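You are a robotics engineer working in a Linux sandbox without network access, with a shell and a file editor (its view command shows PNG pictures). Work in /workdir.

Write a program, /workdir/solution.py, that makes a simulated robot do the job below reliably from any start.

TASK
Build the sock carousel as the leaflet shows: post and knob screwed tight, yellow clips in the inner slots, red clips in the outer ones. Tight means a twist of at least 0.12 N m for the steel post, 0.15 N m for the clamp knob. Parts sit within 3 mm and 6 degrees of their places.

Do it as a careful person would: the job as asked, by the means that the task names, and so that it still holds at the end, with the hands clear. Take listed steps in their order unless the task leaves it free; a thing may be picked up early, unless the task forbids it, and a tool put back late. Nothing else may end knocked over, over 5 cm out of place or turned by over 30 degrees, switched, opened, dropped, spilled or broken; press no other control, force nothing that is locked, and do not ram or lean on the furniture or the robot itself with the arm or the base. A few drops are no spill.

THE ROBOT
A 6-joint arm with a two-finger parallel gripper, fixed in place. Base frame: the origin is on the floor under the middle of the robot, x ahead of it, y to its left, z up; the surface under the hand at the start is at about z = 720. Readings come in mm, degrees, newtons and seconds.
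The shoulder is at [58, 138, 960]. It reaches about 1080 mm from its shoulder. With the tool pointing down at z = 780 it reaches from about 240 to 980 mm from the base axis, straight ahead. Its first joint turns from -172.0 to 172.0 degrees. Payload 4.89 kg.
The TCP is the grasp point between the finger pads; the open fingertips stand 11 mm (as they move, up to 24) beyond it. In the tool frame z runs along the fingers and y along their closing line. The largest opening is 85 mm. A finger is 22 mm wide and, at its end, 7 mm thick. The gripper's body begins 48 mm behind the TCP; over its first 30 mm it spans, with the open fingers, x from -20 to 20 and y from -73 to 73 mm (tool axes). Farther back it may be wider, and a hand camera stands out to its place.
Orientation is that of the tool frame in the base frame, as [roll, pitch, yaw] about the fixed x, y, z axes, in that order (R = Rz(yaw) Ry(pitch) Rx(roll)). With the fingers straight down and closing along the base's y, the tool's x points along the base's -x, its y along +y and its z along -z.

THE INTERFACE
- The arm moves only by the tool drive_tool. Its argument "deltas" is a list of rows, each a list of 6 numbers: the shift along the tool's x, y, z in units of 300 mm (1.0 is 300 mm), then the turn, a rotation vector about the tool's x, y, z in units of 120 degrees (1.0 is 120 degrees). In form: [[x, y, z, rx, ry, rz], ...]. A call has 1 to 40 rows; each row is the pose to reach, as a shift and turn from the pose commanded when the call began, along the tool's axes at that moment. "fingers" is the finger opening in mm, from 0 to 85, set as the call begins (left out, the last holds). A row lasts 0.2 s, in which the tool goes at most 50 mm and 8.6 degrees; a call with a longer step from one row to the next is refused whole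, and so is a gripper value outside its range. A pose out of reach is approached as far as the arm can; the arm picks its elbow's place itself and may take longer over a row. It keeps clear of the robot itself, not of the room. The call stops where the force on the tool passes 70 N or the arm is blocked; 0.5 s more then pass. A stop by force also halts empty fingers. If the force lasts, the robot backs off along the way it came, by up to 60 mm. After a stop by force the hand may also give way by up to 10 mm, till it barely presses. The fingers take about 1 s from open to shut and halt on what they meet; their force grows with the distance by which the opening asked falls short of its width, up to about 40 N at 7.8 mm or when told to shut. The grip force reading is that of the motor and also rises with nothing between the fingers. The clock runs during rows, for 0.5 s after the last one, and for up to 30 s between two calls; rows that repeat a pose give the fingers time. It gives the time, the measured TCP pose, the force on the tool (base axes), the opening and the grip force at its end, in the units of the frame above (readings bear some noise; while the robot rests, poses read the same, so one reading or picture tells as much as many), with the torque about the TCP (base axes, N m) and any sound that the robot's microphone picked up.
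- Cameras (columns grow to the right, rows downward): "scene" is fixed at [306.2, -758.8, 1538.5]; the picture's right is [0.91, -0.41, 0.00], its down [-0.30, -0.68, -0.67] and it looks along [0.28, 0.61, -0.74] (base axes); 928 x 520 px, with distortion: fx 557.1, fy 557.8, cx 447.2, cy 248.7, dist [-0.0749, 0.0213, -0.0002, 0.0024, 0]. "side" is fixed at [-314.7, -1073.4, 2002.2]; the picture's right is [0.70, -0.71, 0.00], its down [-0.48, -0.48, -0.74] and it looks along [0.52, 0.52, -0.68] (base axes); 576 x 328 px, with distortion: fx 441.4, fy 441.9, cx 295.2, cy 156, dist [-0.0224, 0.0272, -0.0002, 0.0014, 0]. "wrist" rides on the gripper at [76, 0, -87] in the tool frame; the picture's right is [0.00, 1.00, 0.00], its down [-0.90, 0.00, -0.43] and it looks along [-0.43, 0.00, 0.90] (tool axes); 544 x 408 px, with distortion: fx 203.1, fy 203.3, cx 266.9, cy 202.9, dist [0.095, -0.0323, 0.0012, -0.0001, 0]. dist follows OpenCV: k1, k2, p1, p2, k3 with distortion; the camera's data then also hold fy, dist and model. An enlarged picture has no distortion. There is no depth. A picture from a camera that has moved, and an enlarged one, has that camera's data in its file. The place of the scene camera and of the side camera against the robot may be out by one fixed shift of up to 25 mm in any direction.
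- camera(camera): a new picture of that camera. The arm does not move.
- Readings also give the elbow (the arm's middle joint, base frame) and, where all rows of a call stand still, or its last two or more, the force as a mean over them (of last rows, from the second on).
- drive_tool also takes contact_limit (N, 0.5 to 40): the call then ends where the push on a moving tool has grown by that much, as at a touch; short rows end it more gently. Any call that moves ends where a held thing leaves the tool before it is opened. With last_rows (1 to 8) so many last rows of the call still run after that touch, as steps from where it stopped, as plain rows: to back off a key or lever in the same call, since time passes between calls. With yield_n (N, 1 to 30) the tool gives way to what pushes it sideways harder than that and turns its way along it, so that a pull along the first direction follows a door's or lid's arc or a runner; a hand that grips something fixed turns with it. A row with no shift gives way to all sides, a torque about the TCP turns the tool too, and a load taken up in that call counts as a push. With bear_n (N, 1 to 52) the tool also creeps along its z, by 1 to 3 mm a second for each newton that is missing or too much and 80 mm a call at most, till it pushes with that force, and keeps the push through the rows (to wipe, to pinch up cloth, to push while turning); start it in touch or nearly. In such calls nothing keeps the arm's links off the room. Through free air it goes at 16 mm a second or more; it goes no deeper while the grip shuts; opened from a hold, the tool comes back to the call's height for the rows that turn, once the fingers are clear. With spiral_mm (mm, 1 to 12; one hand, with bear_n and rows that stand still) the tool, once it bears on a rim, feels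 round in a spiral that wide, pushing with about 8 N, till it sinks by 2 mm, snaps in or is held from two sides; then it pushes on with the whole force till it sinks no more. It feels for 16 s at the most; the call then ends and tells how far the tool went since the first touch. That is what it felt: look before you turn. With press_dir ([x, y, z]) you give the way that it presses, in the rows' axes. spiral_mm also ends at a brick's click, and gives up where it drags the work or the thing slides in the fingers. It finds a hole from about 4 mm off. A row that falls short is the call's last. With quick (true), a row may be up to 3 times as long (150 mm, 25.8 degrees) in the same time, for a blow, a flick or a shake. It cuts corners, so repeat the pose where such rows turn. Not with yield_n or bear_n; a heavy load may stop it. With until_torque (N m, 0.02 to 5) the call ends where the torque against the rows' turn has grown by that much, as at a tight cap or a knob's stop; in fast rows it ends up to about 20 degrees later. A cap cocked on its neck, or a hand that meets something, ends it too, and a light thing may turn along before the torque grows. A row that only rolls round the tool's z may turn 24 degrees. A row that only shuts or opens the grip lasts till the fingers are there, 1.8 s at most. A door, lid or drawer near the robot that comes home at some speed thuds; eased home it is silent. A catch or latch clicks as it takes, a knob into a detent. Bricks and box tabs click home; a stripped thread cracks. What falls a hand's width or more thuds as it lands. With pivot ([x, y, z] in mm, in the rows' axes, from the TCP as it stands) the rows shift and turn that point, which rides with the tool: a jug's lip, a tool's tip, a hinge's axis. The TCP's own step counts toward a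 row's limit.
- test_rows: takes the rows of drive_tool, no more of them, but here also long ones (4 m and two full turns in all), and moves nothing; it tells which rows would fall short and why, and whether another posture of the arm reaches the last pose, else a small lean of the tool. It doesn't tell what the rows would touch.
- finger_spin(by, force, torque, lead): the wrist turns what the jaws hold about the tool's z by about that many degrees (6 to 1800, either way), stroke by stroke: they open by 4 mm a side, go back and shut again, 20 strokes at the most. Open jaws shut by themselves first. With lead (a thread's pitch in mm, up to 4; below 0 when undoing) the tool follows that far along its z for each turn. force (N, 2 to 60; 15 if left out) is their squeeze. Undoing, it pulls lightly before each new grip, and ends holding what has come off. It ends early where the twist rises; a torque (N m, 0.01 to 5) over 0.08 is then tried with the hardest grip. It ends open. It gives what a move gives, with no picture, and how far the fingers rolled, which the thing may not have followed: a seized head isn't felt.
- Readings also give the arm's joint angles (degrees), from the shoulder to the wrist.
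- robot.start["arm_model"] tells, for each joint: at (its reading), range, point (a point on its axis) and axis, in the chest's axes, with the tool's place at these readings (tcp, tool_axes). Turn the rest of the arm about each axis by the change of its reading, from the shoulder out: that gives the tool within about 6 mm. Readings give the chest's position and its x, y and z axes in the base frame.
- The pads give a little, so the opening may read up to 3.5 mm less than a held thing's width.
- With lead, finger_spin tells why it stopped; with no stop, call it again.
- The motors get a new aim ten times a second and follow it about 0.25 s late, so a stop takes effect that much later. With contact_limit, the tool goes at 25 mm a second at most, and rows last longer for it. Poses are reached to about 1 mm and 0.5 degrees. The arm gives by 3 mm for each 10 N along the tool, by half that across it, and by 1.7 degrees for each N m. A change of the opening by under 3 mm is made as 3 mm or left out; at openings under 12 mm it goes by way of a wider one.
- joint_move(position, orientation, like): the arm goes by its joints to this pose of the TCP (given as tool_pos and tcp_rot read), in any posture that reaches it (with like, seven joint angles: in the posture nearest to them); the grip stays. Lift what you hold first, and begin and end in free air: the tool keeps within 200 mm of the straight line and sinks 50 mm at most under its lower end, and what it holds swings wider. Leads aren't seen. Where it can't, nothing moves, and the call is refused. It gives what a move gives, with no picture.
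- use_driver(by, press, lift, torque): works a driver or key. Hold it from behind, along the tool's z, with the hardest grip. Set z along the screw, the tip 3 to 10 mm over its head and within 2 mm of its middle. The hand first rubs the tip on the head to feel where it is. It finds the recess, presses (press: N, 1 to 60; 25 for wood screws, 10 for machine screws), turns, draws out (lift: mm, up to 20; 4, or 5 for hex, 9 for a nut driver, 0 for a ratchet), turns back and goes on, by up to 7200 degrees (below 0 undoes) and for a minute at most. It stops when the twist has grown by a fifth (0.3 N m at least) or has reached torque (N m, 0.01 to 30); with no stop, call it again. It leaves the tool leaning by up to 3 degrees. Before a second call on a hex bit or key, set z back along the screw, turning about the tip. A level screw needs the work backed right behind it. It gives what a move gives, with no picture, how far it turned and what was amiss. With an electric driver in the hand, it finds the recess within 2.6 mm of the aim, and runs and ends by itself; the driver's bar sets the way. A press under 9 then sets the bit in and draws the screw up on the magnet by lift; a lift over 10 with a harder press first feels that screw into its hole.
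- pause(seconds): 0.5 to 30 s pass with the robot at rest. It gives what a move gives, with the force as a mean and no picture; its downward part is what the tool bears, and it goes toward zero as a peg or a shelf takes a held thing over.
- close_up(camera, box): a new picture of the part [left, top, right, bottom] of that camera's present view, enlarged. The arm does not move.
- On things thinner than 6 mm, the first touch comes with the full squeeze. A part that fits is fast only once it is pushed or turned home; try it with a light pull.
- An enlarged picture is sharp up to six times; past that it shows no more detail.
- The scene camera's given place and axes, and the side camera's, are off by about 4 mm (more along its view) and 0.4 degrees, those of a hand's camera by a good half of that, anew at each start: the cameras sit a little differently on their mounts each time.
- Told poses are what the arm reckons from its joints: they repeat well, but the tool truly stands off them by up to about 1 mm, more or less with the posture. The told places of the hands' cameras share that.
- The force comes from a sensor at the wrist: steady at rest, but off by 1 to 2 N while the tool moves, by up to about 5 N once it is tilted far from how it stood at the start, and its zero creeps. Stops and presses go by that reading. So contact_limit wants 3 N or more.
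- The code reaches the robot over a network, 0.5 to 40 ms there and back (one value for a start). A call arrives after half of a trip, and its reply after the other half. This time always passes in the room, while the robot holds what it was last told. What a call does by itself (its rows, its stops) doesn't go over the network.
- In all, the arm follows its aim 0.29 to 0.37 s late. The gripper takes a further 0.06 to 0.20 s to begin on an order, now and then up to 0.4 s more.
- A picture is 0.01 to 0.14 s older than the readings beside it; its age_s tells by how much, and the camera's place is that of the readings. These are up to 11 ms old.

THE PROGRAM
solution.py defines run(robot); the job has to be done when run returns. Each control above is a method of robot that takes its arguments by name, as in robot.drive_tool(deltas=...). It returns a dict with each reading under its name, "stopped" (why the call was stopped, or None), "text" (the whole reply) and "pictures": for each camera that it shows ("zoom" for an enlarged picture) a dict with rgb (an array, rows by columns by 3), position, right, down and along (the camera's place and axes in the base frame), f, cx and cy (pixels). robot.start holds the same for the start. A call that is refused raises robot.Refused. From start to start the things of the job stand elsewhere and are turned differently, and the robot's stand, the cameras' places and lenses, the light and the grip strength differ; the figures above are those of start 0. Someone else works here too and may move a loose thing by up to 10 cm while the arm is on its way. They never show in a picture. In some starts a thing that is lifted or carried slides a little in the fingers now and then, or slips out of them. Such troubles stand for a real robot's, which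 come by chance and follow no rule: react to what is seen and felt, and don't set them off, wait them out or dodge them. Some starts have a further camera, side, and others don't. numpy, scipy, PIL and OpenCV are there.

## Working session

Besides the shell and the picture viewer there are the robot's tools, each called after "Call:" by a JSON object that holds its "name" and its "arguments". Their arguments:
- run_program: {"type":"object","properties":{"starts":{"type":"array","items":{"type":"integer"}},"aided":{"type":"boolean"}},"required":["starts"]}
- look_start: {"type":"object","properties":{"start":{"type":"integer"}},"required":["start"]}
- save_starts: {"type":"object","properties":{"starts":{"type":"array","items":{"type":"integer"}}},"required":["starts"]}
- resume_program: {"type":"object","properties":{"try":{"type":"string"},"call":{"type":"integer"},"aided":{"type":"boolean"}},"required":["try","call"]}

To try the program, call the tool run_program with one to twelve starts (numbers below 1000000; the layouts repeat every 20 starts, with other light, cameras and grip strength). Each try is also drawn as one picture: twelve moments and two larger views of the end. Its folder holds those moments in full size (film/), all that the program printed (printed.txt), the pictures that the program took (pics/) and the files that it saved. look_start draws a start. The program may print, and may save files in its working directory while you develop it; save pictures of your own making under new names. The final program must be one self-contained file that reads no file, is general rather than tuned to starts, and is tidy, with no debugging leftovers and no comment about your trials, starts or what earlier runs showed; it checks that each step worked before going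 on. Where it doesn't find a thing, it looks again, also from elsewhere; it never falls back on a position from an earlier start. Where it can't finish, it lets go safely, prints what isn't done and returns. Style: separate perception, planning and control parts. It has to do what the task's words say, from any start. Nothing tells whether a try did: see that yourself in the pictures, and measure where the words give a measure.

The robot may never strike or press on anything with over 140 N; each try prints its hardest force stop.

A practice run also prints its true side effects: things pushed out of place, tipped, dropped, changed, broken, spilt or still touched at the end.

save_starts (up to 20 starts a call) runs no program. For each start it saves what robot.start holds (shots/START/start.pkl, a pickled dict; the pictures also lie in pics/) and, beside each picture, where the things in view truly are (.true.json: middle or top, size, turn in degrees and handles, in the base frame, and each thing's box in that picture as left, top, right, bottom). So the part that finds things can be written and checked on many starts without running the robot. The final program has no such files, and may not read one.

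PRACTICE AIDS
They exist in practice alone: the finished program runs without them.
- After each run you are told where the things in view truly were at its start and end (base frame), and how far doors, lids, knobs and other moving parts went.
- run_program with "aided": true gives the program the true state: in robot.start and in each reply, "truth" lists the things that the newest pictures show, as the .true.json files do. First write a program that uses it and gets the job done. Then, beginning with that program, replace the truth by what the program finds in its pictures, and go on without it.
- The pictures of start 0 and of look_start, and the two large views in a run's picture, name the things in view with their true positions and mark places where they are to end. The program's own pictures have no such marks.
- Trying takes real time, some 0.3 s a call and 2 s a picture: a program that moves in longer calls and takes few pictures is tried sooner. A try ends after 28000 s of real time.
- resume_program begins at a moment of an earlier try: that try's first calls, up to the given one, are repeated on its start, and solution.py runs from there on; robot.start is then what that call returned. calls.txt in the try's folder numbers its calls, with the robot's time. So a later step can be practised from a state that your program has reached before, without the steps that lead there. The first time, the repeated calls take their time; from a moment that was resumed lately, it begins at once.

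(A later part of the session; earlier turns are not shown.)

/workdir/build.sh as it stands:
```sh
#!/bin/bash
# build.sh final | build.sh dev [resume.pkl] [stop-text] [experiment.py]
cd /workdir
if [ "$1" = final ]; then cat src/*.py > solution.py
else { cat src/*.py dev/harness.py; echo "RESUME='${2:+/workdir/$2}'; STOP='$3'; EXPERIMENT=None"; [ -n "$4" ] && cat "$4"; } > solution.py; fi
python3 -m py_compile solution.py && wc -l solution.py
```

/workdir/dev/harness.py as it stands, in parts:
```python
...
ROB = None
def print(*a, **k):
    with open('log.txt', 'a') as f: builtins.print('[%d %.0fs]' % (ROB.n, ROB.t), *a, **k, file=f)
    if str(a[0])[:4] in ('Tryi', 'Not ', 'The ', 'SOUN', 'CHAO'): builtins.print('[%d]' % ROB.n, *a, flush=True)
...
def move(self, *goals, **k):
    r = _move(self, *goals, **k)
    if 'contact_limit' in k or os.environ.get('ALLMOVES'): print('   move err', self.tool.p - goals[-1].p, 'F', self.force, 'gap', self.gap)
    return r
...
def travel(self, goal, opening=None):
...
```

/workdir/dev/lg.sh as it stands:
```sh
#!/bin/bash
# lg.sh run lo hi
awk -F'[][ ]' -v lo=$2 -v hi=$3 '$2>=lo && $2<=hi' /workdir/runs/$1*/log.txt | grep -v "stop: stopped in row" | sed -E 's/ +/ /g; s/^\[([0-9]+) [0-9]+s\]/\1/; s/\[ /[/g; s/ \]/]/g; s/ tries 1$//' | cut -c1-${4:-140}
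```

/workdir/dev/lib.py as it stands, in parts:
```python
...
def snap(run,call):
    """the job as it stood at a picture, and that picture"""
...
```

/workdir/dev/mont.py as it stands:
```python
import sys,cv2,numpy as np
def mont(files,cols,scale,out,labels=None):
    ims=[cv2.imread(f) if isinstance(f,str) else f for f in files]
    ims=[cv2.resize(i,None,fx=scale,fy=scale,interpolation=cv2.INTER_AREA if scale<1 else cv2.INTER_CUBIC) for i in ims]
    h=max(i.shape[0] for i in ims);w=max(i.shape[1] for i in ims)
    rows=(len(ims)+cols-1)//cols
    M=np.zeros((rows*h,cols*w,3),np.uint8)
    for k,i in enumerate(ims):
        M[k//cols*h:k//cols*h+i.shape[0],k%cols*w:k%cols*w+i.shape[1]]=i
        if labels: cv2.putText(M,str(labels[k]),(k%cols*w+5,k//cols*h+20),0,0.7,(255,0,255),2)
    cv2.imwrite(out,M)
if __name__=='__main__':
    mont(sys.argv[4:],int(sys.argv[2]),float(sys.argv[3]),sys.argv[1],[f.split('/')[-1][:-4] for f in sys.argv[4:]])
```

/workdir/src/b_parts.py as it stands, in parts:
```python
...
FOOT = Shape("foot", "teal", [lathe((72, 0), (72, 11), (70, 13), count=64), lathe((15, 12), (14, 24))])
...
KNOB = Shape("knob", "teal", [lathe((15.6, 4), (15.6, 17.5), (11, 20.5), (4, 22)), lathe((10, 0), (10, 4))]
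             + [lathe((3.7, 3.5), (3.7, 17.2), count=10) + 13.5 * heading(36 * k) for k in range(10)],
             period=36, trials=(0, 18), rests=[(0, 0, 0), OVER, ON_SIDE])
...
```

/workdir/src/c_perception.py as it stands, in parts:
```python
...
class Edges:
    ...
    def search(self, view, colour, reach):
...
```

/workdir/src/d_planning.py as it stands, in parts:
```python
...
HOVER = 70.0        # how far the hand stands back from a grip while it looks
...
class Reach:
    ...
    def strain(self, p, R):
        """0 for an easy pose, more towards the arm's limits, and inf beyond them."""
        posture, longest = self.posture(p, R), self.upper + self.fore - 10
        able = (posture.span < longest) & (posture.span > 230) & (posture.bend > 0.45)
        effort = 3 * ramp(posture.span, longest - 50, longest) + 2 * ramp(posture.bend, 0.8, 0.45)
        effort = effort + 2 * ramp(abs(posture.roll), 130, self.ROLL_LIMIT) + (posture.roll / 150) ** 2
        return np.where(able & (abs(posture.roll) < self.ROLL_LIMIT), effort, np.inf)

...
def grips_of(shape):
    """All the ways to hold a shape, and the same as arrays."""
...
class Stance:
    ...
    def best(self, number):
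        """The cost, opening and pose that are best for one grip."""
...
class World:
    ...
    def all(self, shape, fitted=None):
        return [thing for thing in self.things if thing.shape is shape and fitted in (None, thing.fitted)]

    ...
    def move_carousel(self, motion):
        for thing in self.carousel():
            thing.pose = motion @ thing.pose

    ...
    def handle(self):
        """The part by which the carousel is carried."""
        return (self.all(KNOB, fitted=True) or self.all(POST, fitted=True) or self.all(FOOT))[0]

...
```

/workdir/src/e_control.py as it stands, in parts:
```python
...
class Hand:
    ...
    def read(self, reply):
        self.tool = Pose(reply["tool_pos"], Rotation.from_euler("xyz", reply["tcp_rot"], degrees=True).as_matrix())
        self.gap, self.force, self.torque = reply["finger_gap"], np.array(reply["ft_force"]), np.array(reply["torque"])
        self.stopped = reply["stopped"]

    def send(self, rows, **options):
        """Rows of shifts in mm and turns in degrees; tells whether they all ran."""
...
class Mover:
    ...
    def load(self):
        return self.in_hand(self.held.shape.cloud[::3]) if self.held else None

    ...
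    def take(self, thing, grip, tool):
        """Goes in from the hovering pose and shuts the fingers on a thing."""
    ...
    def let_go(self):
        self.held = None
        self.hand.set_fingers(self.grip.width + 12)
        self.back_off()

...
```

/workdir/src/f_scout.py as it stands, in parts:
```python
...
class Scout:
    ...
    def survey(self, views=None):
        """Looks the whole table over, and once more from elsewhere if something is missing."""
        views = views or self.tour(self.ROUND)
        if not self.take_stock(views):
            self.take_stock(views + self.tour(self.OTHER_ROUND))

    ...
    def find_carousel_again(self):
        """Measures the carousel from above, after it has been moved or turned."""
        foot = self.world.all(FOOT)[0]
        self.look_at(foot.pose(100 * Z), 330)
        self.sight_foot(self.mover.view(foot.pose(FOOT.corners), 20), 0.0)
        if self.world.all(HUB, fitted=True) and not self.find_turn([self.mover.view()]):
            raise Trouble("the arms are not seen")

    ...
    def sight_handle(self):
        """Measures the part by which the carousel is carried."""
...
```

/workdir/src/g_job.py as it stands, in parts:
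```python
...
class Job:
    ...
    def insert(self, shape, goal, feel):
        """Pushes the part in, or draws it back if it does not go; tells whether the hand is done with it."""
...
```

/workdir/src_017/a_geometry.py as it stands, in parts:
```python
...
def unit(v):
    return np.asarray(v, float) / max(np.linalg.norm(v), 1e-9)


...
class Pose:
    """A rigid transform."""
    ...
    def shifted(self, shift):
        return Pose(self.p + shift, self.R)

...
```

```bash
cd /workdir && cat runs/022*/printed.txt | cut -c1-700 | head -50; grep -h -A3 "roll asked 70" runs/020*/log.txt | grep "roll asked 70" | cut -c1-140
```

```text
rest [ 0.03 -0.04  0.  ]
shut [ 0.02 -0.1  -0.01] [-0.8  0.1 -0.4] 21.3 21.6
0 [-0.06 -0.02  0.2 ] [-0.3  0.4 -0.3]
1 [-0.15 -0.12  0.22] [-0.8  0.8  0.3]
2 [-0.21 -0.05  0.25] [-0.4  1.3 -0.3]
3 [-0.02 -0.04  0.19] [-0.3  0.   0. ]
4 [-0.15 -0.2   0.15] [-1.5  1.   0.5]
5 [-0.1  -0.1   0.07] [-0.7  0.6  0.6]
0.16 False 4.1 [-0.07 -0.15 -0.07]
0.2 False 0.8 [-0.1  -0.1  -0.22]
0.24 False 1.3 [-0.1  -0.06 -0.14]
0.28 False 2.7 [-0.15 -0.08 -0.04]
time_s: 263.9
tool_pos: [705.9, -118.6, 882.5]
tcp_rot: [179.6, -0.1, 85.9]
ft_force: [0.1, 0.4, -0.3]
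mean force: [0.02, 0.6, -0.33]
torque: [-0.07, 0.02, -0.01]
finger_gap: 33.1
finger_force: 0.1
joint angles: [-22.3, 29.3, 0.0, 92.5, 122.2, 89.7, 71.8]
elbow: [254.8, -72.1, 1331.0]
chest position: [-0.0, -0.1, 960.0]
chest axes: [[1.0, 0.0, 0.0], [0.0, 1.0, 0.0], [0.0, 0.0, 1.0]]
fingers rolled: 60.0
strokes: 1
[172 354s]    roll asked 70 off by -57.4 MET after 12.6 T [-0.02 -0.01 -0.22] F [ 0.1  0.4 -0.3]
[434 822s]    roll asked 70 off by -55.0 MET after 15.0 T [ 0.12  0.   -0.2 ] F [-0.1 -0.8  0.4]
[82 197s]    roll asked 70 off by -56.8 MET after 13.2 T [ 0.16  0.02 -0.22] F [ 0.2 -1.1 -0.9]
[248 500s]    roll asked 70 off by -56.9 MET after 13.1 T [ 0.13 -0.01 -0.19] F [ 0.  -0.8 -1.4]
[70 164s]    roll asked 70 off by -54.2 MET after 15.8 T [ 0.1   0.01 -0.12] F [ 0.1 -0.8  0.4]
[237 477s]    roll asked 70 off by -50.7 MET after 19.3 T [ 0.07  0.   -0.13] F [ 0.1 -0.4  0.3]
[82 197s]    roll asked 70 off by -59.0 MET after 11.0 T [-0.05  0.07 -0.2 ] F [ 0.6  0.4 -0.2]
[263 530s]    roll asked 70 off by -55.6 MET after 14.4 T [-0.01  0.03 -0.21] F [-0.8  0.9  0.9]
[68 168s]    roll asked 70 off by -0.0 ran T [ 0.11 -0.01  0.17] F [ 3.5 -0.8  0.1]
[75 180s]    roll asked 70 off by -49.6 MET after 20.4 T [ 0.15  0.   -0.06] F [ 0.1 -1.1  0.2]
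[82 190s]    roll asked 70 off by -49.5 MET after 20.5 T [ 0.01  0.03 -0.06] F [ 0.4 -0.1  0.4]
[89 209s]    roll asked 70 off by -0.2 ran T [ 0.08 -0.01  0.18] F [-0.1 -0.6  0. ]
[96 220s]    roll asked 70 off by -49.9 MET after 20.1 T [ 0.06  0.05 -0.12] F [ 0.4 -0.4  0.2]
[270 539s]    roll asked 70 off by -54.9 MET after 15.1 T [ 0.07  0.05 -0.18] F [ 0.2 -0.5  1.4]
[81 180s]    roll asked 70 off by -57.3 MET after 12.7 T [-0.11 -0.02 -0.22] F [ 0.2  0.6 -0.1]
[362 710s]    roll asked 70 off by -51.9 MET after 18.1 T [-0.13  0.12 -0.12] F [ 0.6  0.9 -0.5]
[81 184s]    roll asked 70 off by -28.5 MET after 41.5 T [-0.02 -0.17 -0.13] F [-1.2  0.3  1.1]
[266 509s]    roll asked 70 off by -58.6 MET after 11.4 T [-0.08 -0.06 -0.1 ] F [0.  1.7 0.4]
[70 168s]    roll asked 70 off by -57.5 MET after 12.5 T [ 0.13 -0.02 -0.21] F [-0.1 -0.9  0.1]
[251 497s]    roll asked 70 off by -57.9 MET after 12.1 T [ 0.06 -0.1  -0.21] F [-0.6 -0.3 -0.4]
```

```bash
cd /workdir && dev/lg.sh 021_start77 100 140 170
```

```text
100 move err [0.02 0.33 2.1] F [-0.2 -0.5 4.7] gap 57.7
103 fitted hub sup 0.99 n433 shift [0.7 0.9 0.6] turn [0.1 -0.1 -0.1]
104 find_turn True -0.1
104 STEP fit the arm
104 route arm [757.3 117.4 758.] yaw -49.1 tilt 10.7 cost 0.3 at [32. 0. 11.] lean 6/5 j6 44/0 open 38 1.5s
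106 loose arm sup 0.98 n309 shift [0.2 0.5 0.1] turn [0.3 -0. -0.2]
108 anyhow arm sup 0.97 n559 shift [0.3 -0.2 -1.] turn [-0.1 -0.6 -0.1] tries 17
110 move err [-0.41 -0.51 -0.18] F [0.3 -1.1 -0.2] gap 37.7
113 held arm sup 0.94 n202 shift [0.6 1. 0.2] turn [0.4 0.5 -0.]
115 held arm sup 0.95 n124 shift [0.2 -0.6 -0.] turn [-0.1 -0.2 0.]
115 fitted hub sup 0.91 n178 shift [0.4 0.2 0.] turn [-0.2 0.4 0.1]
117 move err [0.73 -0.17 28.21] F [-0.2 0.3 0.6] gap 24.1
121 held arm sup 0.91 n124 shift [0.2 0. 0.2] turn [-0. 0.2 -0.1]
121 fitted hub sup 0.90 n174 shift [0.4 -0.3 0.] turn [0.1 0.3 0.2]
123 move err [0.52 0.46 29.67] F [0.1 -0.7 -0.2] gap 24.1
125 SPIRAL [-2.6 -3.1 -29.] [0.8 -1.2 6.4] time_s: 262.1 tool_pos: [736.9, -14.6, 914.7] tcp_rot: [-179.8, 3.5, 167.0] ft_force: [0.8, -1.2, 6.4] mean force: [-1.16, 0.35
126 held arm sup 0.80 n115 shift [-0.3 -0. -1.7] turn [0.5 2.1 0.]
129 held arm sup 0.88 n128 shift [-0.5 0.4 0.3] turn [0. -0.1 0.]
129 fitted hub sup 0.89 n164 shift [-2.9 -1. -0.2] turn [0.4 -1. 0.6]
131 move err [0.06 0.33 27.8] F [0. -0.2 -0.8] gap 24.1
133 SPIRAL [2. -3.3 -27.8] [-7.3 3.1 7.8] time_s: 287.3 tool_pos: [737.7, -15.7, 914.4] tcp_rot: [179.6, 7.2, 167.2] ft_force: [-7.3, 3.1, 7.8] mean force: [-2.0, 0.86, 7
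134 held arm sup 0.73 n120 shift [-0.2 -0.4 -1.1] turn [0.7 2.8 -0.1] tries 37
137 held arm sup 0.65 n126 shift [-0.3 0.4 -0.8] turn [0.3 1.6 0.1] tries 37
137 UNSEEN hub sup 0.20 n187 shift [0.6 -0.3 0.1] turn [0.1 0.3 1.8] tries 7
137 Trying again, since the hub is not where it was.
```

```bash
cd /workdir && for d in runs/019* runs/020* runs/021*; do echo "$d $(awk '/STEP/{s=$5 $6} /move err/{ if (s=="thearm" || s=="arm") print }' $d/log.txt | sed -E 's/.*move err \[ */ /; s/\].*//' | awk '$3>10{printf "(%s %s %s)",$1,$2,$3}') spirals $(grep -c SPIRAL $d/log.txt)"; done; grep -h -B3 SPIRAL runs/019*/log.txt runs/020*/log.txt | grep -E "SPIRAL|fitted" | cut -c1-110
```

```text
runs/019_start41  spirals 0
runs/019_start42  spirals 1
runs/019_start45  spirals 1
runs/019_start47 (-0.65 -0.78 14.53) spirals 0
runs/019_start49 (0.26 -0.45 26.4) spirals 1
runs/019_start58  spirals 0
runs/020_start50 (0.63 0.35 25.85)(0.8 0.01 25.96)(1.3 0.32 29.49) spirals 1
runs/020_start51  spirals 0
runs/020_start52  spirals 0
runs/020_start53 (0.32 -0.41 28.25) spirals 0
runs/020_start54 (0.06 0.37 15.52)(-0.37 -0.34 28.93)(-0.23 -0.37 28.13) spirals 1
runs/020_start55 (0.13 0.17 28.54)(0.32 -0.56 30.88) spirals 2
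runs/020_start61 (0.42 0.06 26.09)(0.34 0.21 25.76)(0.34 0.19 27.78) spirals 1
runs/020_start67  spirals 0
runs/021_start60  spirals 0
runs/021_start63  spirals 0
runs/021_start64  spirals 0
runs/021_start66 (0.55 0.52 19.47) spirals 0
runs/021_start68  spirals 0
runs/021_start76  spirals 0
runs/021_start77 (0.73 -0.17 28.21)(0.52 0.46 29.67)(0.06 0.33 27.8)(0.59 -0.43 28.)(0.58 -0.77 28.3) spirals 3
runs/021_start79  spirals 1
[319 615s]    SPIRAL [ -0.1  -1.3 -64.3] [-0.1  0.4  1. ] time_s: 615.1 tool_pos: [684.5, -155.2, 934.1] tcp_r
[247 492s]    SPIRAL [ 2.8 -1.1 -5.1] [0.5 0.9 0.2] time_s: 491.8 tool_pos: [770.5, -116.2, 954.4] tcp_rot: [1
[270 506s]    fitted cover sup 0.97 n158 shift [ 0.3 -0.7  0.2] turn [-0.  -0.1 -0. ] tries 1
[274 527s]    SPIRAL [ 0.7  0.5 -2.7] [-2.7 -5.3  8.7] time_s: 527.2 tool_pos: [747.6, -161.6, 956.1] tcp_rot:
[229 435s]    fitted hub sup 0.94 n51 shift [-0.  -0.6  0.1] turn [ 0.2  0.4 -1.3] tries 1
[233 458s]    SPIRAL [ -3.2   3.1 -28.8] [ 7.9 -4.4  6.8] time_s: 458.4 tool_pos: [690.5, -32.2, 912.5] tcp_ro
[207 400s]    SPIRAL [  1.4   1.  -27. ] [-0.3 -0.5  1.3] time_s: 399.8 tool_pos: [715.2, -159.8, 915.7] tcp_r
[124 253s]    SPIRAL [ -1.2   1.  -27.5] [ 0.2 -0.4  0.7] time_s: 252.8 tool_pos: [840.1, -217.3, 916.4] tcp_r
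[313 595s]    SPIRAL [ -0.4   1.7 -19.7] [-0.3 -5.4 -1.2] time_s: 595.1 tool_pos: [794.7, -195.0, 928.3] tcp_r
[119 243s]    SPIRAL [ -1.8  -0.2 -27.5] [-0.5  0.2  1.1] time_s: 243.1 tool_pos: [731.5, -192.2, 913.5] tcp_r
```

```bash
cd /workdir && cat > /tmp/bias.py <<'E'
import re,glob,pickle,numpy as np
np.set_printoptions(precision=2,suppress=True,linewidth=200)
rows=[]
for d in sorted(glob.glob('runs/019*')+glob.glob('runs/020*')+glob.glob('runs/021*')):
    snaps={}
    try:
        f=open(d+'/snap.pkl','rb')
        while True:
            s=pickle.load(f); snaps[s[0]]=s
    except (EOFError,FileNotFoundError): pass
    step='';last=None;F0=None
    for l in open(d+'/log.txt'):
        n=int(l[1:].split()[0])
        if 'STEP' in l: step=l; last=None
        if 'the arm' not in step: continue
        num=lambda s:np.array([float(x) for x in s.split()])
        if 'fitted hub' in l: last=n
        m=re.search(r'move err \[(.*?)\] F \[(.*?)\]',l)
        if m and last is None: F0=num(m[2])
        if m and last in snaps and snaps[last][4]:
            e,F=num(m[1]),num(m[2]); s=snaps[last]; R=s[2]@s[4][2]
            rows.append((d[5:],n,R.T@e,R.T@(F),s[4][1])); last=-1
        m=re.search(r'SPIRAL \[(.*?)\]',l)
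        if m: print('spiral',d[5:],n,R.T@num(m[1]))
import collections
by=collections.defaultdict(list)
for d,n,e,F,p in rows: by[d].append('%s(%.1f %.1f|%.1f %.1f)'%('X' if e[2]>10 else '',e[0],e[1],F[0],F[1]))
for d in by: print(d,' '.join(by[d]))
ok=np.array([np.r_[e,F] for d,n,e,F,p in rows if e[2]<10]); print(ok.mean(0),ok.std(0))
E
python3 /tmp/bias.py
```

```text
spiral 020_start50 233 [  3.79   0.5  -28.89]
spiral 020_start54 207 [ -1.79  -0.9  -26.98]
spiral 020_start55 124 [ -1.32   0.5  -27.51]
spiral 020_start61 119 [  1.73   0.04 -27.51]
spiral 021_start77 125 [ -1.8   -3.56 -29.01]
spiral 021_start77 133 [  2.9   -2.55 -27.8 ]
spiral 021_start77 209 [  0.94  -0.25 -28.2 ]
020_start50 (-0.3 0.1|0.2 -0.2) X(-0.2 -0.4|1.3 0.0) X(0.1 -0.5|0.4 -0.5) (-0.4 -0.2|1.0 0.3) (0.4 -0.1|1.0 0.4) X(0.2 -0.1|0.1 1.2) (0.2 -0.4|0.5 0.2) (0.5 -0.2|0.2 0.1)
020_start51 (0.3 -0.2|-0.1 -0.3) (0.3 -0.1|-0.6 -0.3) (-0.1 -0.5|1.0 -0.5) (-0.0 0.1|-0.4 -1.3) (0.7 0.6|-0.7 -0.1)
020_start52 (-0.4 -0.4|0.4 -0.5) (0.2 -0.0|1.6 0.2) (-0.2 0.2|-1.2 -1.3) (-0.0 -0.1|-0.8 0.7) (-0.9 0.2|0.6 0.8)
020_start53 (0.1 0.0|-0.6 0.1) X(-0.1 -0.3|-0.4 0.7) (-0.3 0.2|-1.3 0.3) (-0.1 0.0|0.4 -0.1) (-0.2 0.6|0.1 -0.2) (0.0 -0.0|-1.0 1.1)
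020_start54 (0.1 0.3|0.6 -0.3) (0.1 -0.8|-0.3 0.8) X(0.1 0.4|-0.6 -0.9) (0.2 -0.1|0.9 -0.8) X(0.9 0.2|-0.2 0.6) X(0.5 0.6|-0.3 0.6)
020_start55 X(0.1 0.3|-0.5 0.1) X(0.3 -0.5|0.4 0.1) (1.2 -0.0|0.6 1.2) (-0.1 0.4|0.9 0.3) (0.3 -0.4|-0.6 0.4) (0.3 0.5|-0.5 1.3)
020_start61 X(-0.5 0.0|0.8 -0.7) X(-0.3 -0.3|0.3 -0.3) (-0.2 -0.0|-1.1 0.5) X(-0.1 0.5|-0.4 -1.1) (-0.4 -0.0|-0.3 -1.1) (0.3 0.0|0.2 0.7) (0.0 -0.0|0.8 0.4)
020_start67 (0.4 0.4|0.2 -1.1) (-0.6 0.3|-0.2 -0.4) (-0.5 0.1|0.9 -0.0) (-0.3 0.1|0.6 0.6) (0.2 -0.1|-0.2 0.8)
021_start60 (0.2 0.5|0.5 -0.1) (-0.5 0.5|-0.2 -0.1) (0.0 0.3|-0.8 -0.2) (-0.2 -0.0|0.1 0.4) (-0.5 -0.3|-0.1 0.0)
021_start63 (0.5 -0.2|-0.4 1.1) (-0.1 -0.3|0.5 -1.0) (-0.4 -0.3|-0.5 -0.5) (-0.0 0.3|0.8 0.1) (-0.3 0.0|1.3 0.5)
021_start66 (-0.5 0.4|-0.0 -0.2) X(-0.7 0.4|0.2 -0.3) (-0.3 0.1|-0.1 0.2) (0.1 -0.3|0.2 0.3) (0.2 -0.1|0.7 -0.4)
021_start68 (-0.3 0.6|0.4 -0.0) (-0.2 -0.3|-0.1 0.3) (-0.1 -0.4|0.1 -0.2) (-0.3 -0.1|-0.2 0.7) (-0.2 0.2|1.0 2.0)
021_start76 (-0.3 -0.7|0.5 -0.8) (0.1 -0.3|0.7 0.0) (-0.4 -0.0|-0.0 -0.1) (-0.3 0.3|-0.2 0.9) (-0.2 0.0|-0.0 -0.2)
021_start77 X(0.9 -0.1|-0.3 0.2) X(0.3 0.5|0.2 -0.7) X(-0.3 0.1|0.0 -0.2) (0.0 -0.7|-0.2 0.2) (-0.2 0.2|0.2 -0.2) X(-0.2 -0.5|-0.5 0.7) X(-0.3 -0.5|-1.6 0.3) (-0.1 0.6|-0.2 -0.4) (-0.2 0.5|-0.3 -0.1)
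[-0.06  0.02  2.9   0.11  0.07  0.87] [0.35 0.34 0.54 0.62 0.63 0.84]
```

```bash
cd /workdir && dev/lg.sh 020_start61 106 121 130; dev/lg.sh 020_start55 110 126 130; dev/lg.sh 020_start54 194 209 130;  dev/lg.sh 020_start50 222 235 130; ls runs/020_start61/o01[01]* runs/020_start55/o01[12]* runs/020_start54/o0{19,20}* runs/020_start50/o02[23]*
```

```text
107 held arm sup 0.98 n334 shift [-0.2 0.3 -0.3] turn [-0. 0. -0.1]
107 WAIT shifted [12.53 38.31 5.] lean 5
109 held arm sup 0.98 n340 shift [0.2 0.2 -0.1] turn [0. 0. -0.1]
109 fitted hub sup 0.90 n55 shift [-0.1 -1.2 0.1] turn [0.1 -0. -0.5]
111 move err [0.42 0.06 26.09] F [-0.9 0.5 0.3] gap 23.9
113 WAIT shifted [12.68 38.27 5.] lean 5
115 held arm sup 0.98 n342 shift [0. 0.1 -0.5] turn [0.1 -0.7 0.]
115 fitted hub sup 0.89 n50 shift [0.7 0.1 0.1] turn [-0.3 0.3 1.3]
117 move err [0.34 0.21 25.76] F [-0.3 0.2 0.3] gap 23.9
119 SPIRAL [-1.8 -0.2 -27.5] [-0.5 0.2 1.1] time_s: 243.1 tool_pos: [731.5, -192.2, 913.5] tcp_rot: [179.7, -5.9, -167.3] ft_force
121 held arm sup 0.99 n222 shift [1. -0. -1.7] turn [0.9 -4.1 -0.1]
112 held arm sup 0.98 n163 shift [-0.3 0.5 -0.5] turn [0.1 -0.9 0.2]
114 held arm sup 0.84 n127 shift [0.1 1.6 -0.] turn [0.1 0.2 -0.1]
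114 fitted hub sup 0.91 n176 shift [0.6 -0.6 -0.2] turn [0.2 0.4 -0.]
116 move err [0.13 0.17 28.54] F [-0.4 0.3 -0.3] gap 23.9
120 held arm sup 0.84 n124 shift [-0.3 -0.2 0.2] turn [0.1 0.2 -0.]
120 fitted hub sup 0.88 n173 shift [0.3 -0. -0.1] turn [-0.1 0. -0.]
122 move err [0.32 -0.56 30.88] F [0.4 -0.1 0.6] gap 23.9
124 SPIRAL [-1.2 1. -27.5] [0.2 -0.4 0.7] time_s: 252.8 tool_pos: [840.1, -217.3, 916.4] tcp_rot: [-179.8, 4.4, 154.6] ft_force: [
126 held arm sup 0.79 n132 shift [0.3 -0.1 -0.1] turn [-0.1 -0.2 -0.1] tries 37
195 held arm sup 0.98 n150 shift [-0.7 -0.1 -0.2] turn [0.8 0.2 0.2]
197 held arm sup 0.96 n114 shift [-0.5 -0.6 0.5] turn [-0. 0. -0.]
197 fitted hub sup 0.66 n69 shift [-1.7 -0. 0.2] turn [0. -0.7 0.1] tries 6
199 move err [-0.37 -0.34 28.93] F [0.3 -0.5 -0.3] gap 24.1
203 held arm sup 0.96 n114 shift [-0. -0.3 -0.6] turn [0. -0. -0.]
203 fitted hub sup 0.69 n68 shift [-1.2 -0.9 0.2] turn [0.5 -0.3 -1.5] tries 6
205 move err [-0.23 -0.37 28.13] F [0.4 -0.5 1.] gap 24.1
207 SPIRAL [1.4 1. -27.] [-0.3 -0.5 1.3] time_s: 399.8 tool_pos: [715.2, -159.8, 915.7] tcp_rot: [-179.7, -1.1, 11.7] ft_force: [-
209 held arm sup 0.96 n99 shift [-0.7 -0.2 -0.] turn [0. -0.1 0.]
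223 held arm sup 0.97 n342 shift [0.1 0.1 -0.2] turn [0.1 0.2 0.]
223 fitted hub sup 0.93 n55 shift [0.5 -0.6 0.1] turn [0.4 0.7 0.8]
225 move err [0.63 0.35 25.85] F [-0.8 1. -1.1] gap 24.0
227 WAIT shifted [40.13 3.78 5.] lean 6
229 held arm sup 0.96 n341 shift [0.4 -0.2 -0.1] turn [-0.1 -0. -0.1]
229 fitted hub sup 0.94 n51 shift [-0. -0.6 0.1] turn [0.2 0.4 -1.3]
231 move err [0.8 0.01 25.96] F [0.2 0.6 -0.3] gap 24.0
233 SPIRAL [-3.2 3.1 -28.8] [7.9 -4.4 6.8] time_s: 458.4 tool_pos: [690.5, -32.2, 912.5] tcp_rot: [-179.8, -5.5, 124.6] ft_force: 
234 held arm sup 0.98 n163 shift [0.8 -1.1 -2.4] turn [-4.5 -3.1 0.2]
235 WAIT shifted [62.36 -12.68 25.] lean 12
runs/020_start50/o0221_held.jpg
runs/020_start50/o0223_held.jpg
runs/020_start50/o0229_held.jpg
runs/020_start50/o0234_held.jpg
runs/020_start50/o0237_held.jpg
runs/020_start54/o0190_anyhow.jpg
runs/020_start54/o0190_anyside.jpg
runs/020_start54/o0195_held.jpg
runs/020_start54/o0197_held.jpg
runs/020_start54/o0203_held.jpg
runs/020_start54/o0209_held.jpg
runs/020_start55/o0112_held.jpg
runs/020_start55/o0114_held.jpg
runs/020_start55/o0120_held.jpg
runs/020_start55/o0126_held.jpg
runs/020_start55/o0129_fitted.jpg
runs/020_start61/o0100_loose.jpg
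runs/020_start61/o0102_anyhow.jpg
runs/020_start61/o0102_anyside.jpg
runs/020_start61/o0107_held.jpg
runs/020_start61/o0109_held.jpg
runs/020_start61/o0115_held.jpg
```

```bash
cd /workdir && mkdir -p /tmp/v && python3 -c "
import sys; sys.path.insert(0,'dev')
from mont import mont
mont(['runs/020_start61/o0115_held.jpg','runs/020_start55/o0120_held.jpg','runs/020_start54/o0203_held.jpg','runs/020_start50/o0229_held.jpg'],2,1.3,'/tmp/v/a.png')"
```

```text
(no output)
```

View /tmp/v/a.png

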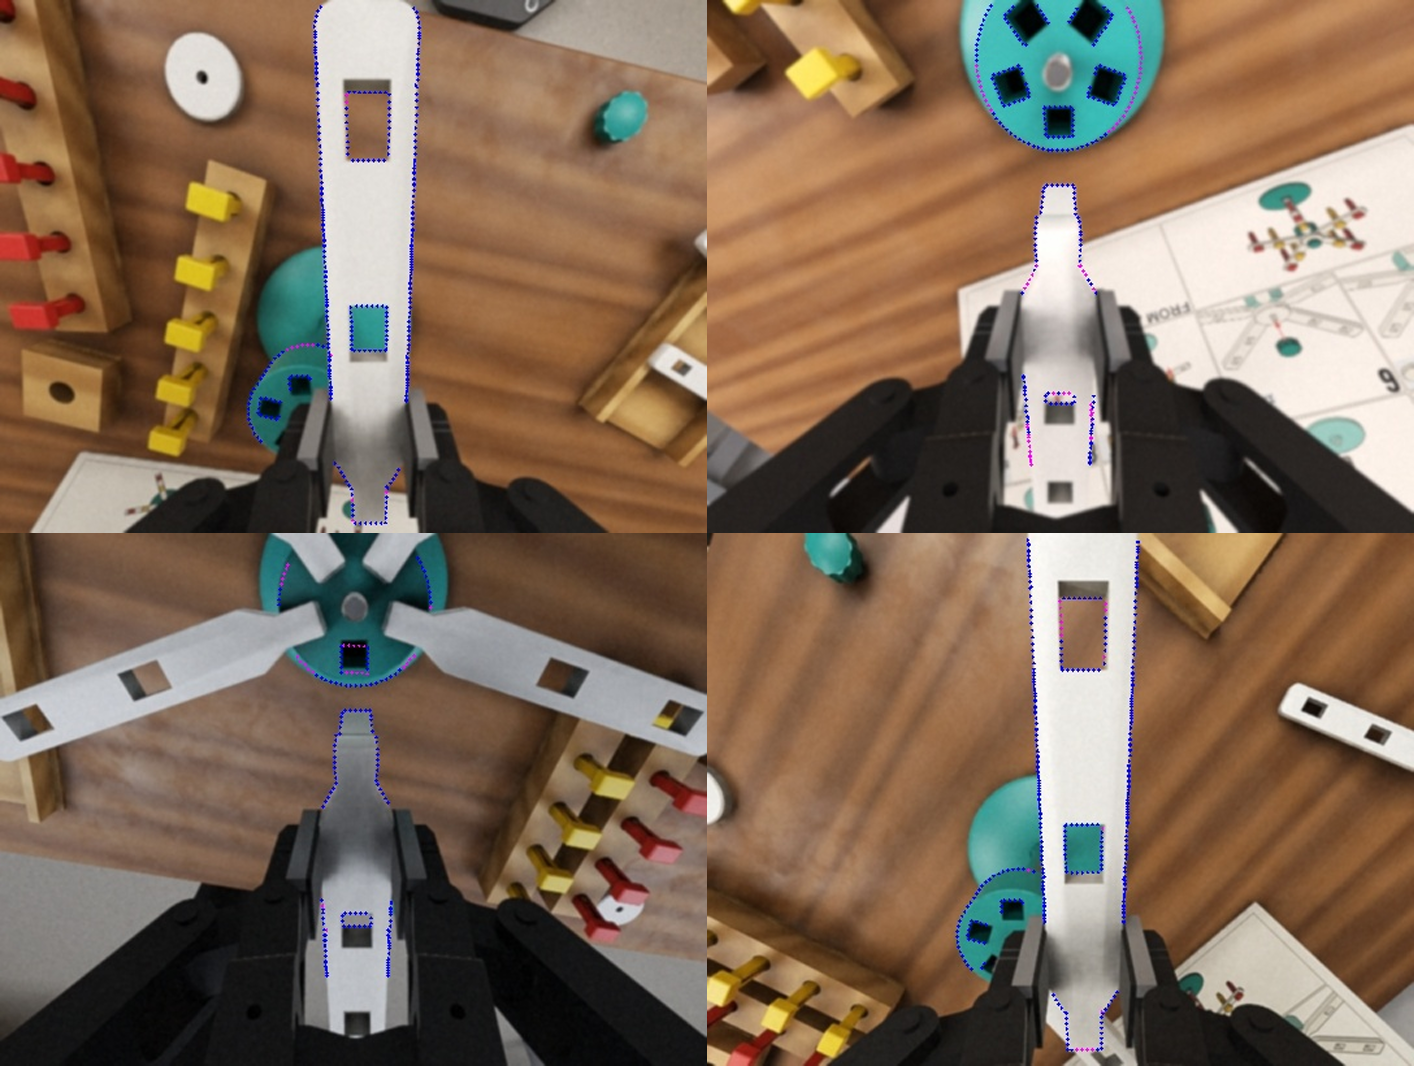

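```bash
cd /workdir && grep -H "CARRY" runs/019*/log.txt runs/020*/log.txt runs/021*/log.txt | sed -E 's/ +/ /g; s/runs.//; s/.log.txt//' | cut -c1-120; n=$(grep -m1 "CARRY.*knob" runs/021_start63/log.txt | sed -E 's/^\[([0-9]+).*/\1/'); dev/lg.sh 021_start63 $((n-25)) $((n+40)) 150 | head -50
```

```text
019_start41:[20 44s] CARRY [ 861.84 -127.16 719.94] -> [ 780. -180. 719.66] over 0 foot
019_start41:[340 673s] CARRY [ 779.84 -179.58 720.05] -> [765. -15. 719.66] over 0 knob
019_start41:[368 723s] CARRY [ 779.84 -179.59 720.05] -> [765. -15. 719.66] over 28 knob
019_start41:[411 813s] CARRY [ 779.84 -179.59 720.05] -> [765. -15. 719.66] over 27 knob
019_start41:[454 905s] CARRY [ 779.84 -179.59 720.05] -> [765. -15. 719.66] over 28 knob
019_start41:[509 1015s] CARRY [ 779.84 -179.58 720.05] -> [765. -15. 719.66] over 0 knob
019_start41:[552 1107s] CARRY [ 779.84 -179.59 720.05] -> [765. -15. 719.66] over 28 knob
019_start42:[354 671s] CARRY [ 621.32 -214.39 719.92] -> [ 660. -120. 719.45] over 0 knob
019_start45:[32 78s] CARRY [ 907.35 -208.71 718.94] -> [ 780. -120. 719.01] over 0 foot
019_start47:[325 634s] CARRY [ 647.34 -229.32 720.02] -> [ 660. -105. 719.54] over 0 knob
019_start47:[341 668s] CARRY [ 647.34 -229.32 720.02] -> [ 660. -105. 719.54] over 0 knob
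019_start47:[357 701s] CARRY [ 647.34 -229.32 720.02] -> [ 660. -105. 719.54] over 0 knob
019_start47:[381 743s] CARRY [ 647.34 -229.32 720.02] -> [ 660. -105. 719.54] over 0 knob
019_start47:[405 786s] CARRY [ 647.34 -229.32 720.02] -> [ 660. -105. 719.54] over 0 knob
019_start47:[429 828s] CARRY [ 647.34 -229.32 720.02] -> [ 660. -105. 719.54] over 0 knob
019_start47:[453 870s] CARRY [ 647.34 -229.32 720.02] -> [ 660. -105. 719.54] over 0 knob
019_start49:[20 44s] CARRY [ 765.43 -249.25 720.66] -> [ 750. -165. 719.37] over 0 foot
019_start58:[20 44s] CARRY [856.67 -87.93 719.44] -> [780. 0. 719.13] over 0 foot
020_start50:[20 44s] CARRY [ 748.79 -123.05 720.3 ] -> [720. -75. 719.05] over 0 foot
020_start51:[20 46s] CARRY [ 889.58 -157.63 720.01] -> [810. -90. 719.43] over 0 foot
020_start52:[287 563s] CARRY [ 662.04 -207.35 719.9 ] -> [690. -75. 719.07] over 0 knob
020_start54:[20 45s] CARRY [ 815.49 -180.39 719.49] -> [ 765. -150. 719.17] over 0 foot
020_start55:[20 44s] CARRY [ 848.07 -218.3 719.25] -> [ 795. -195. 719.25] over 0 foot
020_start55:[422 812s] CARRY [ 795.26 -196.01 719.98] -> [765. -75. 719.25] over 0 knob
020_start61:[20 45s] CARRY [ 861.37 -129.02 720.06] -> [ 780. -180. 719.24] over 0 foot
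020_start61:[295 552s] CARRY [ 780.55 -180.82 719.93] -> [765. -15. 719.24] over 0 knob
020_start61:[432 812s] CARRY [764.43 -13.93 719.93] -> [615. 60. 719.24] over 0 knob
020_start61:[475 899s] CARRY [614.61 59.46 719.93] -> [660. 390. 719.24] over 30 knob
021_start60:[30 59s] CARRY [ 672.46 -218.99 722.54] -> [ 645. -105. 719.5] over 0 foot
021_start63:[671 1373s] CARRY [677.77 -98.88 718.14] -> [645. -30. 718.95] over 0 knob
021_start63:[681 1392s] CARRY [678.39 -99.88 718.14] -> [645. -30. 718.95] over 0 knob
021_start63:[691 1408s] CARRY [ 678.83 -100.04 718.14] -> [645. -30. 718.95] over 0 knob
021_start63:[730 1468s] CARRY [679.1 -90.1 718.14] -> [660. -30. 718.95] over 0 knob
021_start63:[740 1484s] CARRY [680.04 -89. 718.14] -> [660. -30. 718.95] over 0 knob
021_start63:[750 1498s] CARRY [679.18 -88.66 718.14] -> [660. -30. 718.95] over 0 knob
021_start63:[789 1560s] CARRY [678.45 -89.7 718.14] -> [660. -30. 718.95] over 0 knob
021_start63:[833 1637s] CARRY [673.87 -88.47 718.14] -> [660. -30. 718.95] over 0 knob
021_start63:[874 1708s] CARRY [674.63 -85.83 718.14] -> [660. -30. 718.95] over 0 knob
021_start63:[915 1778s] CARRY [674.91 -84.94 718.14] -> [660. -30. 718.95] over 0 knob
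021_start63:[956 1847s] CARRY [674.3 -82.75 718.14] -> [660. -30. 718.95] over 0 knob
021_start63:[966 1864s] CARRY [673.51 -82.5 718.14] -> [660. -30. 718.95] over 0 knob
021_start64:[32 63s] CARRY [ 758.16 -164.03 721.04] -> [ 705. -120. 719.21] over 0 foot
021_start66:[32 61s] CARRY [ 887.33 -176.36 718.82] -> [ 750. -180. 718.46] over 0 foot
021_start66:[366 688s] CARRY [ 749.14 -180.32 718.85] -> [ 735. -120. 718.46] over 0 knob
021_start68:[353 655s] CARRY [ 704.69 -154.36 718.86] -> [705. -75. 718.84] over 0 post
021_start76:[283 516s] CARRY [609.35 -50.99 720.45] -> [600. 60. 719.47] over 0 post
021_start77:[32 60s] CARRY [ 725.74 -105.4 720.97] -> [690. 0. 719.99] over 0 foot
021_start79:[149 302s] CARRY [702.76 -36.41 721.29] -> [630. 0. 719.82] over 0 post
646 held red clip sup 0.94 n105 shift [-0.7 -0.3 0.3] turn [-0.4 -0.3 -0.1]
648 held red clip sup 0.94 n81 shift [0.1 0.6 -0.1] turn [0. -0.1 -0.]
648 fitted arm sup 0.98 n210 shift [0.2 0.1 0.] turn [0.1 0.1 -0.2]
650 move err [0.64 -0.21 1.32] F [-0.5 0.2 4.5] gap 17.9
653 fitted red clip sup 0.97 n104 shift [1.1 0.1 0.3] turn [1. -0.7 -0.2]
653 STEP fit the red clip
653 route red clip [694.6 -283.3 727.7] yaw -78.7 tilt 86.5 None 0.1s
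653 route red clip [793.9 -410.2 788.2] yaw 91.4 tilt 0.4 cost 1.2 at [0. 0. 26.] lean 0/0 j6 50/60 open 32 0.1s
655 loose red clip sup 0.96 n120 shift [-0.2 0.4 0.9] turn [-0.2 0.5 -0.8]
656 move err [0.15 0.08 0.17] F [-0.3 0.2 0.9] gap 33.1
659 held red clip sup 0.90 n105 shift [-0.5 0.3 -0.3] turn [0.2 -0.4 -0.2]
661 held red clip sup 0.94 n75 shift [0.1 0.2 0.4] turn [-0.2 -0.3 -0.]
661 fitted arm sup 0.98 n202 shift [-0.2 -0.2 -0.2] turn [0.1 0. -0.2]
663 move err [0.29 0.3 1.79] F [-0.8 0.8 5.] gap 17.9
666 fitted red clip sup 0.97 n104 shift [0.1 -0.2 -0.1] turn [-0.3 -0.3 0.5]
666 STEP fit the red clip
666 route red clip [694.6 -283.3 727.7] yaw -78.7 tilt 86.5 None 0.1s
668 loose red clip sup 0.54 n180 shift [5.1 1.8 1.8] turn [-89.9 -17. 5.] tries 5
670 anyhow red clip sup 0.62 n341 shift [-4.4 0.9 -5.6] turn [-6.6 0.7 1.6] tries 10
671 route red clip [695.3 -280.6 724.8] yaw 66.9 tilt 84.4 None 0.0s
671 CARRY [677.77 -98.88 718.14] -> [645. -30. 718.95] over 0 knob
673 fitted knob sup 0.86 n180 shift [1. -1.1 0.8] turn [0. 0. 0.4]
674 move err [0.14 0.51 -0.23] F [0.4 -0.2 0.8] gap 47.2
681 find_turn True 3.0
681 carried to [678.39 -99.88 718.14]
681 CARRY [678.39 -99.88 718.14] -> [645. -30. 718.95] over 0 knob
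683 fitted knob sup 0.86 n178 shift [-0.2 -0.4 0.8] turn [0. 0. 0.2]
684 move err [0.09 0.26 0.27] F [0.3 -0.2 0.9] gap 48.4
691 find_turn True 4.8
691 carried to [678.83 -100.04 718.14]
691 CARRY [678.83 -100.04 718.14] -> [645. -30. 718.95] over 0 knob
693 fitted knob sup 0.84 n182 shift [0. -0.3 0.9] turn [-0. 0. 0.3]
694 move err [-0.02 0.48 0.37] F [-0.2 -0.3 0.9] gap 48.0
701 Trying again, since the foot is not where it was.
```

```bash
cd /workdir && grep -E "STEP|Trying|CHAOS" runs/021_start63/log.txt | cut -c1-90 | head -24; ls runs/021_start63/ck* | head -30 | tr '\n' ' ' | sed 's/runs.021_start63.//g'
```

```text
[0 0s] STEP find the parts
[32 64s] STEP fit the post
[39 91s] CHAOS drop cover share 0.83 at [ 478. -554.  849.]
[41 94s] Trying again, since the cover has left the fingers.
[72 149s] CHAOS drop knob share 0.32 at [ 513. -191.  829.]
[74 152s] Trying again, since the knob has left the fingers.
[112 215s] STEP screw the post tight
[202 454s] Trying again, since the post does not come tight.
[299 688s] STEP fit the hub
[314 712s] STEP fit the arm
[332 739s] STEP fit the arm
[350 770s] STEP fit the arm
[368 797s] STEP fit the arm
[386 827s] STEP fit the arm
[405 865s] STEP fit the cover
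[418 892s] STEP fit the knob
[437 925s] STEP screw the knob tight
[481 1029s] STEP fit the yellow clip
[494 1053s] STEP fit the yellow clip
[507 1077s] STEP fit the yellow clip
[514 1091s] CHAOS drop yellow clip share 0.43 at [ 737. -284. 1054.]
[516 1094s] Trying again, since the yellow clip has left the fingers.
[554 1160s] STEP fit the yellow clip
[568 1187s] STEP fit the yellow clip
ck0000.pkl ck0032.pkl ck0041.pkl ck0065.pkl ck0074.pkl ck0098.pkl ck0112.pkl ck0202.pkl ck0226.pkl ck0299.pkl ck0314.pkl ck0332.pkl ck0350.pkl ck0368.pkl ck0386.pkl ck0405.pkl ck0418.pkl ck0437.pkl ck0481.pkl ck0494.pkl ck0507.pkl ck0516.pkl ck0540.pkl ck0554.pkl ck0568.pkl ck0581.pkl ck0590.pkl ck0614.pkl ck0627.pkl ck0640.pkl 
```

```bash
cd /workdir && cat > exp/drag.py <<'E'
def EXPERIMENT(job):
    hand,mover,world,reach=job.hand,job.mover,job.world,job.world.reach
    P=lambda *a: builtins.print(*a,flush=True)
    A=world.all(FOOT)[0].pose.p.copy(); B=np.array([645,-30,A[2]]); d=B-A
    def grab(par):
        knob=world.handle(); best=None
        for g in grips_of(KNOB)[0]:
            t=knob.pose@g.tool
            if t.tilt>179 and reach.strain(t.p,t.R)<2:
                c=g.dislike+10*abs(abs(t.R[:,1]@unit(d))-par)
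                if best is None or c<best[0]: best=c,g
        g=best[1]; mover.travel(knob.pose@g.tool@Pose(-HOVER*Z),47); job.scout.sight_handle()
        mover.take(knob,g,knob.pose@g.tool); P('grip',g.tool.p,'par',(hand.tool.R[:,1]@unit(d)).round(2),hand.gap,ROB.last['finger_force'],hand.force)
    def done(start):
        moved=(hand.tool.p-start.p)*(1,1,0); was=world.all(FOOT)[0].pose.p.copy()
        world.move_carousel(Pose(moved)); mover.let_go()
        try: job.scout.find_carousel_again()
        except Trouble as e: P(e); job.scout.survey()
        P('hand moved',moved,'foot moved',world.all(FOOT)[0].pose.p-was)
    grab(0); s=hand.tool
    for k in range(1,10):
        hand.move(s.shifted(k*Z)); P(k,(hand.tool.p-s.p)[2].round(1),hand.force,hand.gap)
    done(s)
    for par,pull in ((0,11),(1,11),(0,13),(1,8)):
        grab(par); s=hand.tool; here=world.all(FOOT)[0].pose.p
        goal=B if np.linalg.norm(here-A)<np.linalg.norm(here-B) else A; sh=(goal-here)*(1,1,0)
        hand.send(np.zeros((5,6)),bear_n=pull,press_dir=(hand.tool.R.T@Z).tolist()); P('pull',pull,hand.tool.p-s.p,hand.force,hand.stopped)
        t=hand.tool
        for share in (0.33,0.66,1):
            hand.move((t.shifted(share*sh)).shifted((hand.tool.p[2]-t.p[2])*Z),step=5,bear_n=pull,press_dir=(hand.tool.R.T@Z).tolist()); P('  ',hand.tool.p-s.p,hand.force,hand.torque,hand.gap,hand.stopped)
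        done(s)
E
./build.sh dev runs/021_start63/ck0481.pkl "" exp/drag.py
```

```text
2215 solution.py
```

Call:
{"name": "resume_program", "arguments": {"try": "021_start63", "call": 481}}

```text
start 63: the program ran to its end; ended at 1260 s after 139 calls; force stops 0; side effects: none; picture: runs/023_start63/film.png
truly, at the start (base frame, mm): carousel foot middle [680.0, -99.0, 738.0], turned -117.0 degrees; pocketed hub middle [590.0, 61.0, 736.0], turned -150.0 degrees; white carousel arm middle [462.0, 203.0, 726.0], turned 76.0 degrees; white carousel arm middle [566.0, 314.0, 742.0], turned 102.0 degrees; white carousel arm middle [680.0, 328.0, 735.0], turned 77.0 degrees; white carousel arm middle [761.0, 113.0, 726.0], turned 167.0 degrees; white carousel arm middle [759.0, 317.0, 736.0], turned 118.0 degrees; round hub cover middle [695.0, -247.0, 725.0], turned -11.0 degrees; yellow sock clip middle [544.0, -321.0, 764.0], turned -92.0 degrees; yellow sock clip middle [594.0, -323.0, 764.0], turned -92.0 degrees; yellow sock clip middle [644.0, -325.0, 764.0], turned -92.0 degrees; yellow sock clip middle [694.0, -326.0, 764.0], turned -92.0 degrees; yellow sock clip middle [744.0, -328.0, 764.0], turned -92.0 degrees; red sock clip middle [595.0, -412.0, 764.0], turned -89.0 degrees; red sock clip middle [645.0, -412.0, 764.0], turned -89.0 degrees; red sock clip middle [695.0, -411.0, 764.0], turned -89.0 degrees
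truly, at the end (base frame, mm): carousel foot middle [654.0, -84.0, 738.0], turned -88.0 degrees; pocketed hub middle [654.0, -83.0, 880.0], turned -152.0 degrees; white carousel arm middle [742.0, -70.0, 888.0], turned 8.0 degrees; white carousel arm middle [591.0, -145.0, 888.0], turned -136.0 degrees; white carousel arm middle [693.0, -163.0, 888.0], turned -65.0 degrees; white carousel arm middle [575.0, -44.0, 888.0], turned 154.0 degrees; white carousel arm middle [667.0, 4.0, 888.0], turned 82.0 degrees; round hub cover middle [654.0, -83.0, 911.0], turned 39.0 degrees; yellow sock clip middle [544.0, -321.0, 764.0], turned -92.0 degrees; yellow sock clip middle [594.0, -323.0, 764.0], turned -92.0 degrees; yellow sock clip middle [644.0, -325.0, 764.0], turned -92.0 degrees; yellow sock clip middle [694.0, -326.0, 764.0], turned -92.0 degrees; yellow sock clip middle [744.0, -328.0, 764.0], turned -92.0 degrees; red sock clip middle [595.0, -412.0, 764.0], turned -89.0 degrees; red sock clip middle [645.0, -412.0, 764.0], turned -89.0 degrees; red sock clip middle [695.0, -411.0, 764.0], turned -89.0 degrees
grip [ 0.    0.   26.48] par 0.11 34.1 20.3 [2.3 1.1 0.1]
1 0.0 [ 3.3  0.2 -0.2] 34.1
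2 0.0 [ 0.7 -0.6 -6.1] 34.1
3 0.2 [  1.9  -0.4 -10.7] 34.1
4 4.3 [ -1.    1.2 -15.9] 33.5
5 5.1 [ -1.5   0.2 -16.8] 33.5
6 6.4 [ -2.2  -1.5 -15.5] 33.5
7 7.0 [  0.2  -2.3 -14.4] 33.5
8 8.1 [  1.1  -1.4 -13.7] 33.5
9 8.6 [  1.5   0.  -14. ] 33.1
hand moved [-0.7  0.1  0. ] foot moved [1.01 0.78 0.  ]
grip [ 0.    0.   26.48] par -0.22 34.1 19.7 [1.6 1.2 0.2]
pull 11 [-0.4 -0.3  0.2] [  3.    1.1 -10.9] None
   [-11.6  20.2   6.4] [ 1.3 -6.2 -5.9] [ 0.02 -0.12 -0.02] 33.5 None
   [-24.1  45.5  11.3] [ 0.8 -6.  -9.1] [-0.13 -0.01 -0.01] 34.1 None
   [-35.5  69.4  12.6] [  0.7  -6.1 -10.1] [-0.29  0.05 -0.04] 34.5 None
the foot is not where it was
hand moved [-35.5  69.4   0. ] foot moved [-1.39  6.28  0.  ]
grip [ 0.    0.   26.48] par 1.0 31.2 19.2 [-0.6 -1.   0.7]
pull 11 [ 0.1 -0.1  0. ] [ -1.   -0.7 -12.7] None
   [-9.6 18.2  6.8] [ 3.2 -7.3 -5. ] [-0.29 -0.17  0.  ] 32.0 None
   [-22.5  42.4  13.4] [ 3.  -6.2 -6.7] [-0.18 -0.07  0.  ] 33.5 None
   [-33.6  63.8  15.9] [ 2.8 -5.6 -9.6] [-0.1  -0.14  0.02] 34.1 None
hand moved [-33.6  63.8   0. ] foot moved [-38.77  63.64   0.  ]
grip [ 0.    0.   26.48] par -0.24 33.5 21.0 [0.4 0.  1. ]
pull 13 [-0.3 -0.9  0.2] [ -0.8  -0.7 -15.7] None
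   [ 12.3 -21.5   6.9] [-2.7  4.2 -8.9] [ 0.17 -0.04  0.02] 33.5 None
   [ 25.  -46.3  11.6] [ -2.1   4.9 -11.5] [ 0.24 -0.13  0.02] 34.1 None
   [ 37.  -70.5  14.6] [ -4.1   1.8 -10.4] [0.04 0.22 0.01] 31.6 None
the foot is not where it was
hand moved [ 37.  -70.5   0. ] foot moved [  8.63 -54.89   0.  ]
grip [ 0.    0.   26.48] par 0.96 31.2 19.9 [ 0.9 -0.8  0.3]
pull 8 [ 0.2 -0.1  0. ] [-0.2 -0.3 -9.3] None
   [-0.2 15.5  4.2] [ 1.4 -8.3 -3.6] [-0.54 -0.14 -0.05] 31.6 None
   [-2.3 36.2  9.8] [ 1.1 -7.6 -4.6] [-0.43 -0.16 -0.03] 32.8 None
   [-4.  56.1 13.8] [ 1.4 -7.  -3.4] [-0.39 -0.14 -0.01] 33.5 None
the foot is not where it was
hand moved [-4.  56.1  0. ] foot moved [4.06 1.92 0.  ]
```

```bash
cd /workdir && python3 - <<'E'
s=open('exp/drag.py').read()
i=s.index("    grab(0); s=hand.tool")
s=s[:i]+'''    for par,dist,r0,r1 in ((1,40,5,5),(1,40,5,8),(1,70,5,8),(0,40,5,8),(1,25,4,5),(1,70,4,6)):
        grab(par); s=hand.tool; here=world.all(FOOT)[0].pose.p
        goal=B if np.linalg.norm(here-A)<np.linalg.norm(here-B) else A; sh=dist*unit((goal-here)*(1,1,0))
        hand.move(s.shifted(r0*Z),s.shifted((r0+r1)*Z+sh),step=5); P('hop',par,dist,r0,r1,hand.tool.p-s.p,hand.force,hand.torque,hand.gap,hand.stopped)
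        hand.move(hand.tool.shifted((s.p-hand.tool.p)*Z),step=3,contact_limit=12); P('  down',hand.tool.p-s.p,hand.force,hand.torque,hand.gap)
        done(s)
'''
open('exp/drag2.py','w').write(s)
E
./build.sh dev runs/021_start63/ck0481.pkl "" exp/drag2.py
```

```text
2209 solution.py
```

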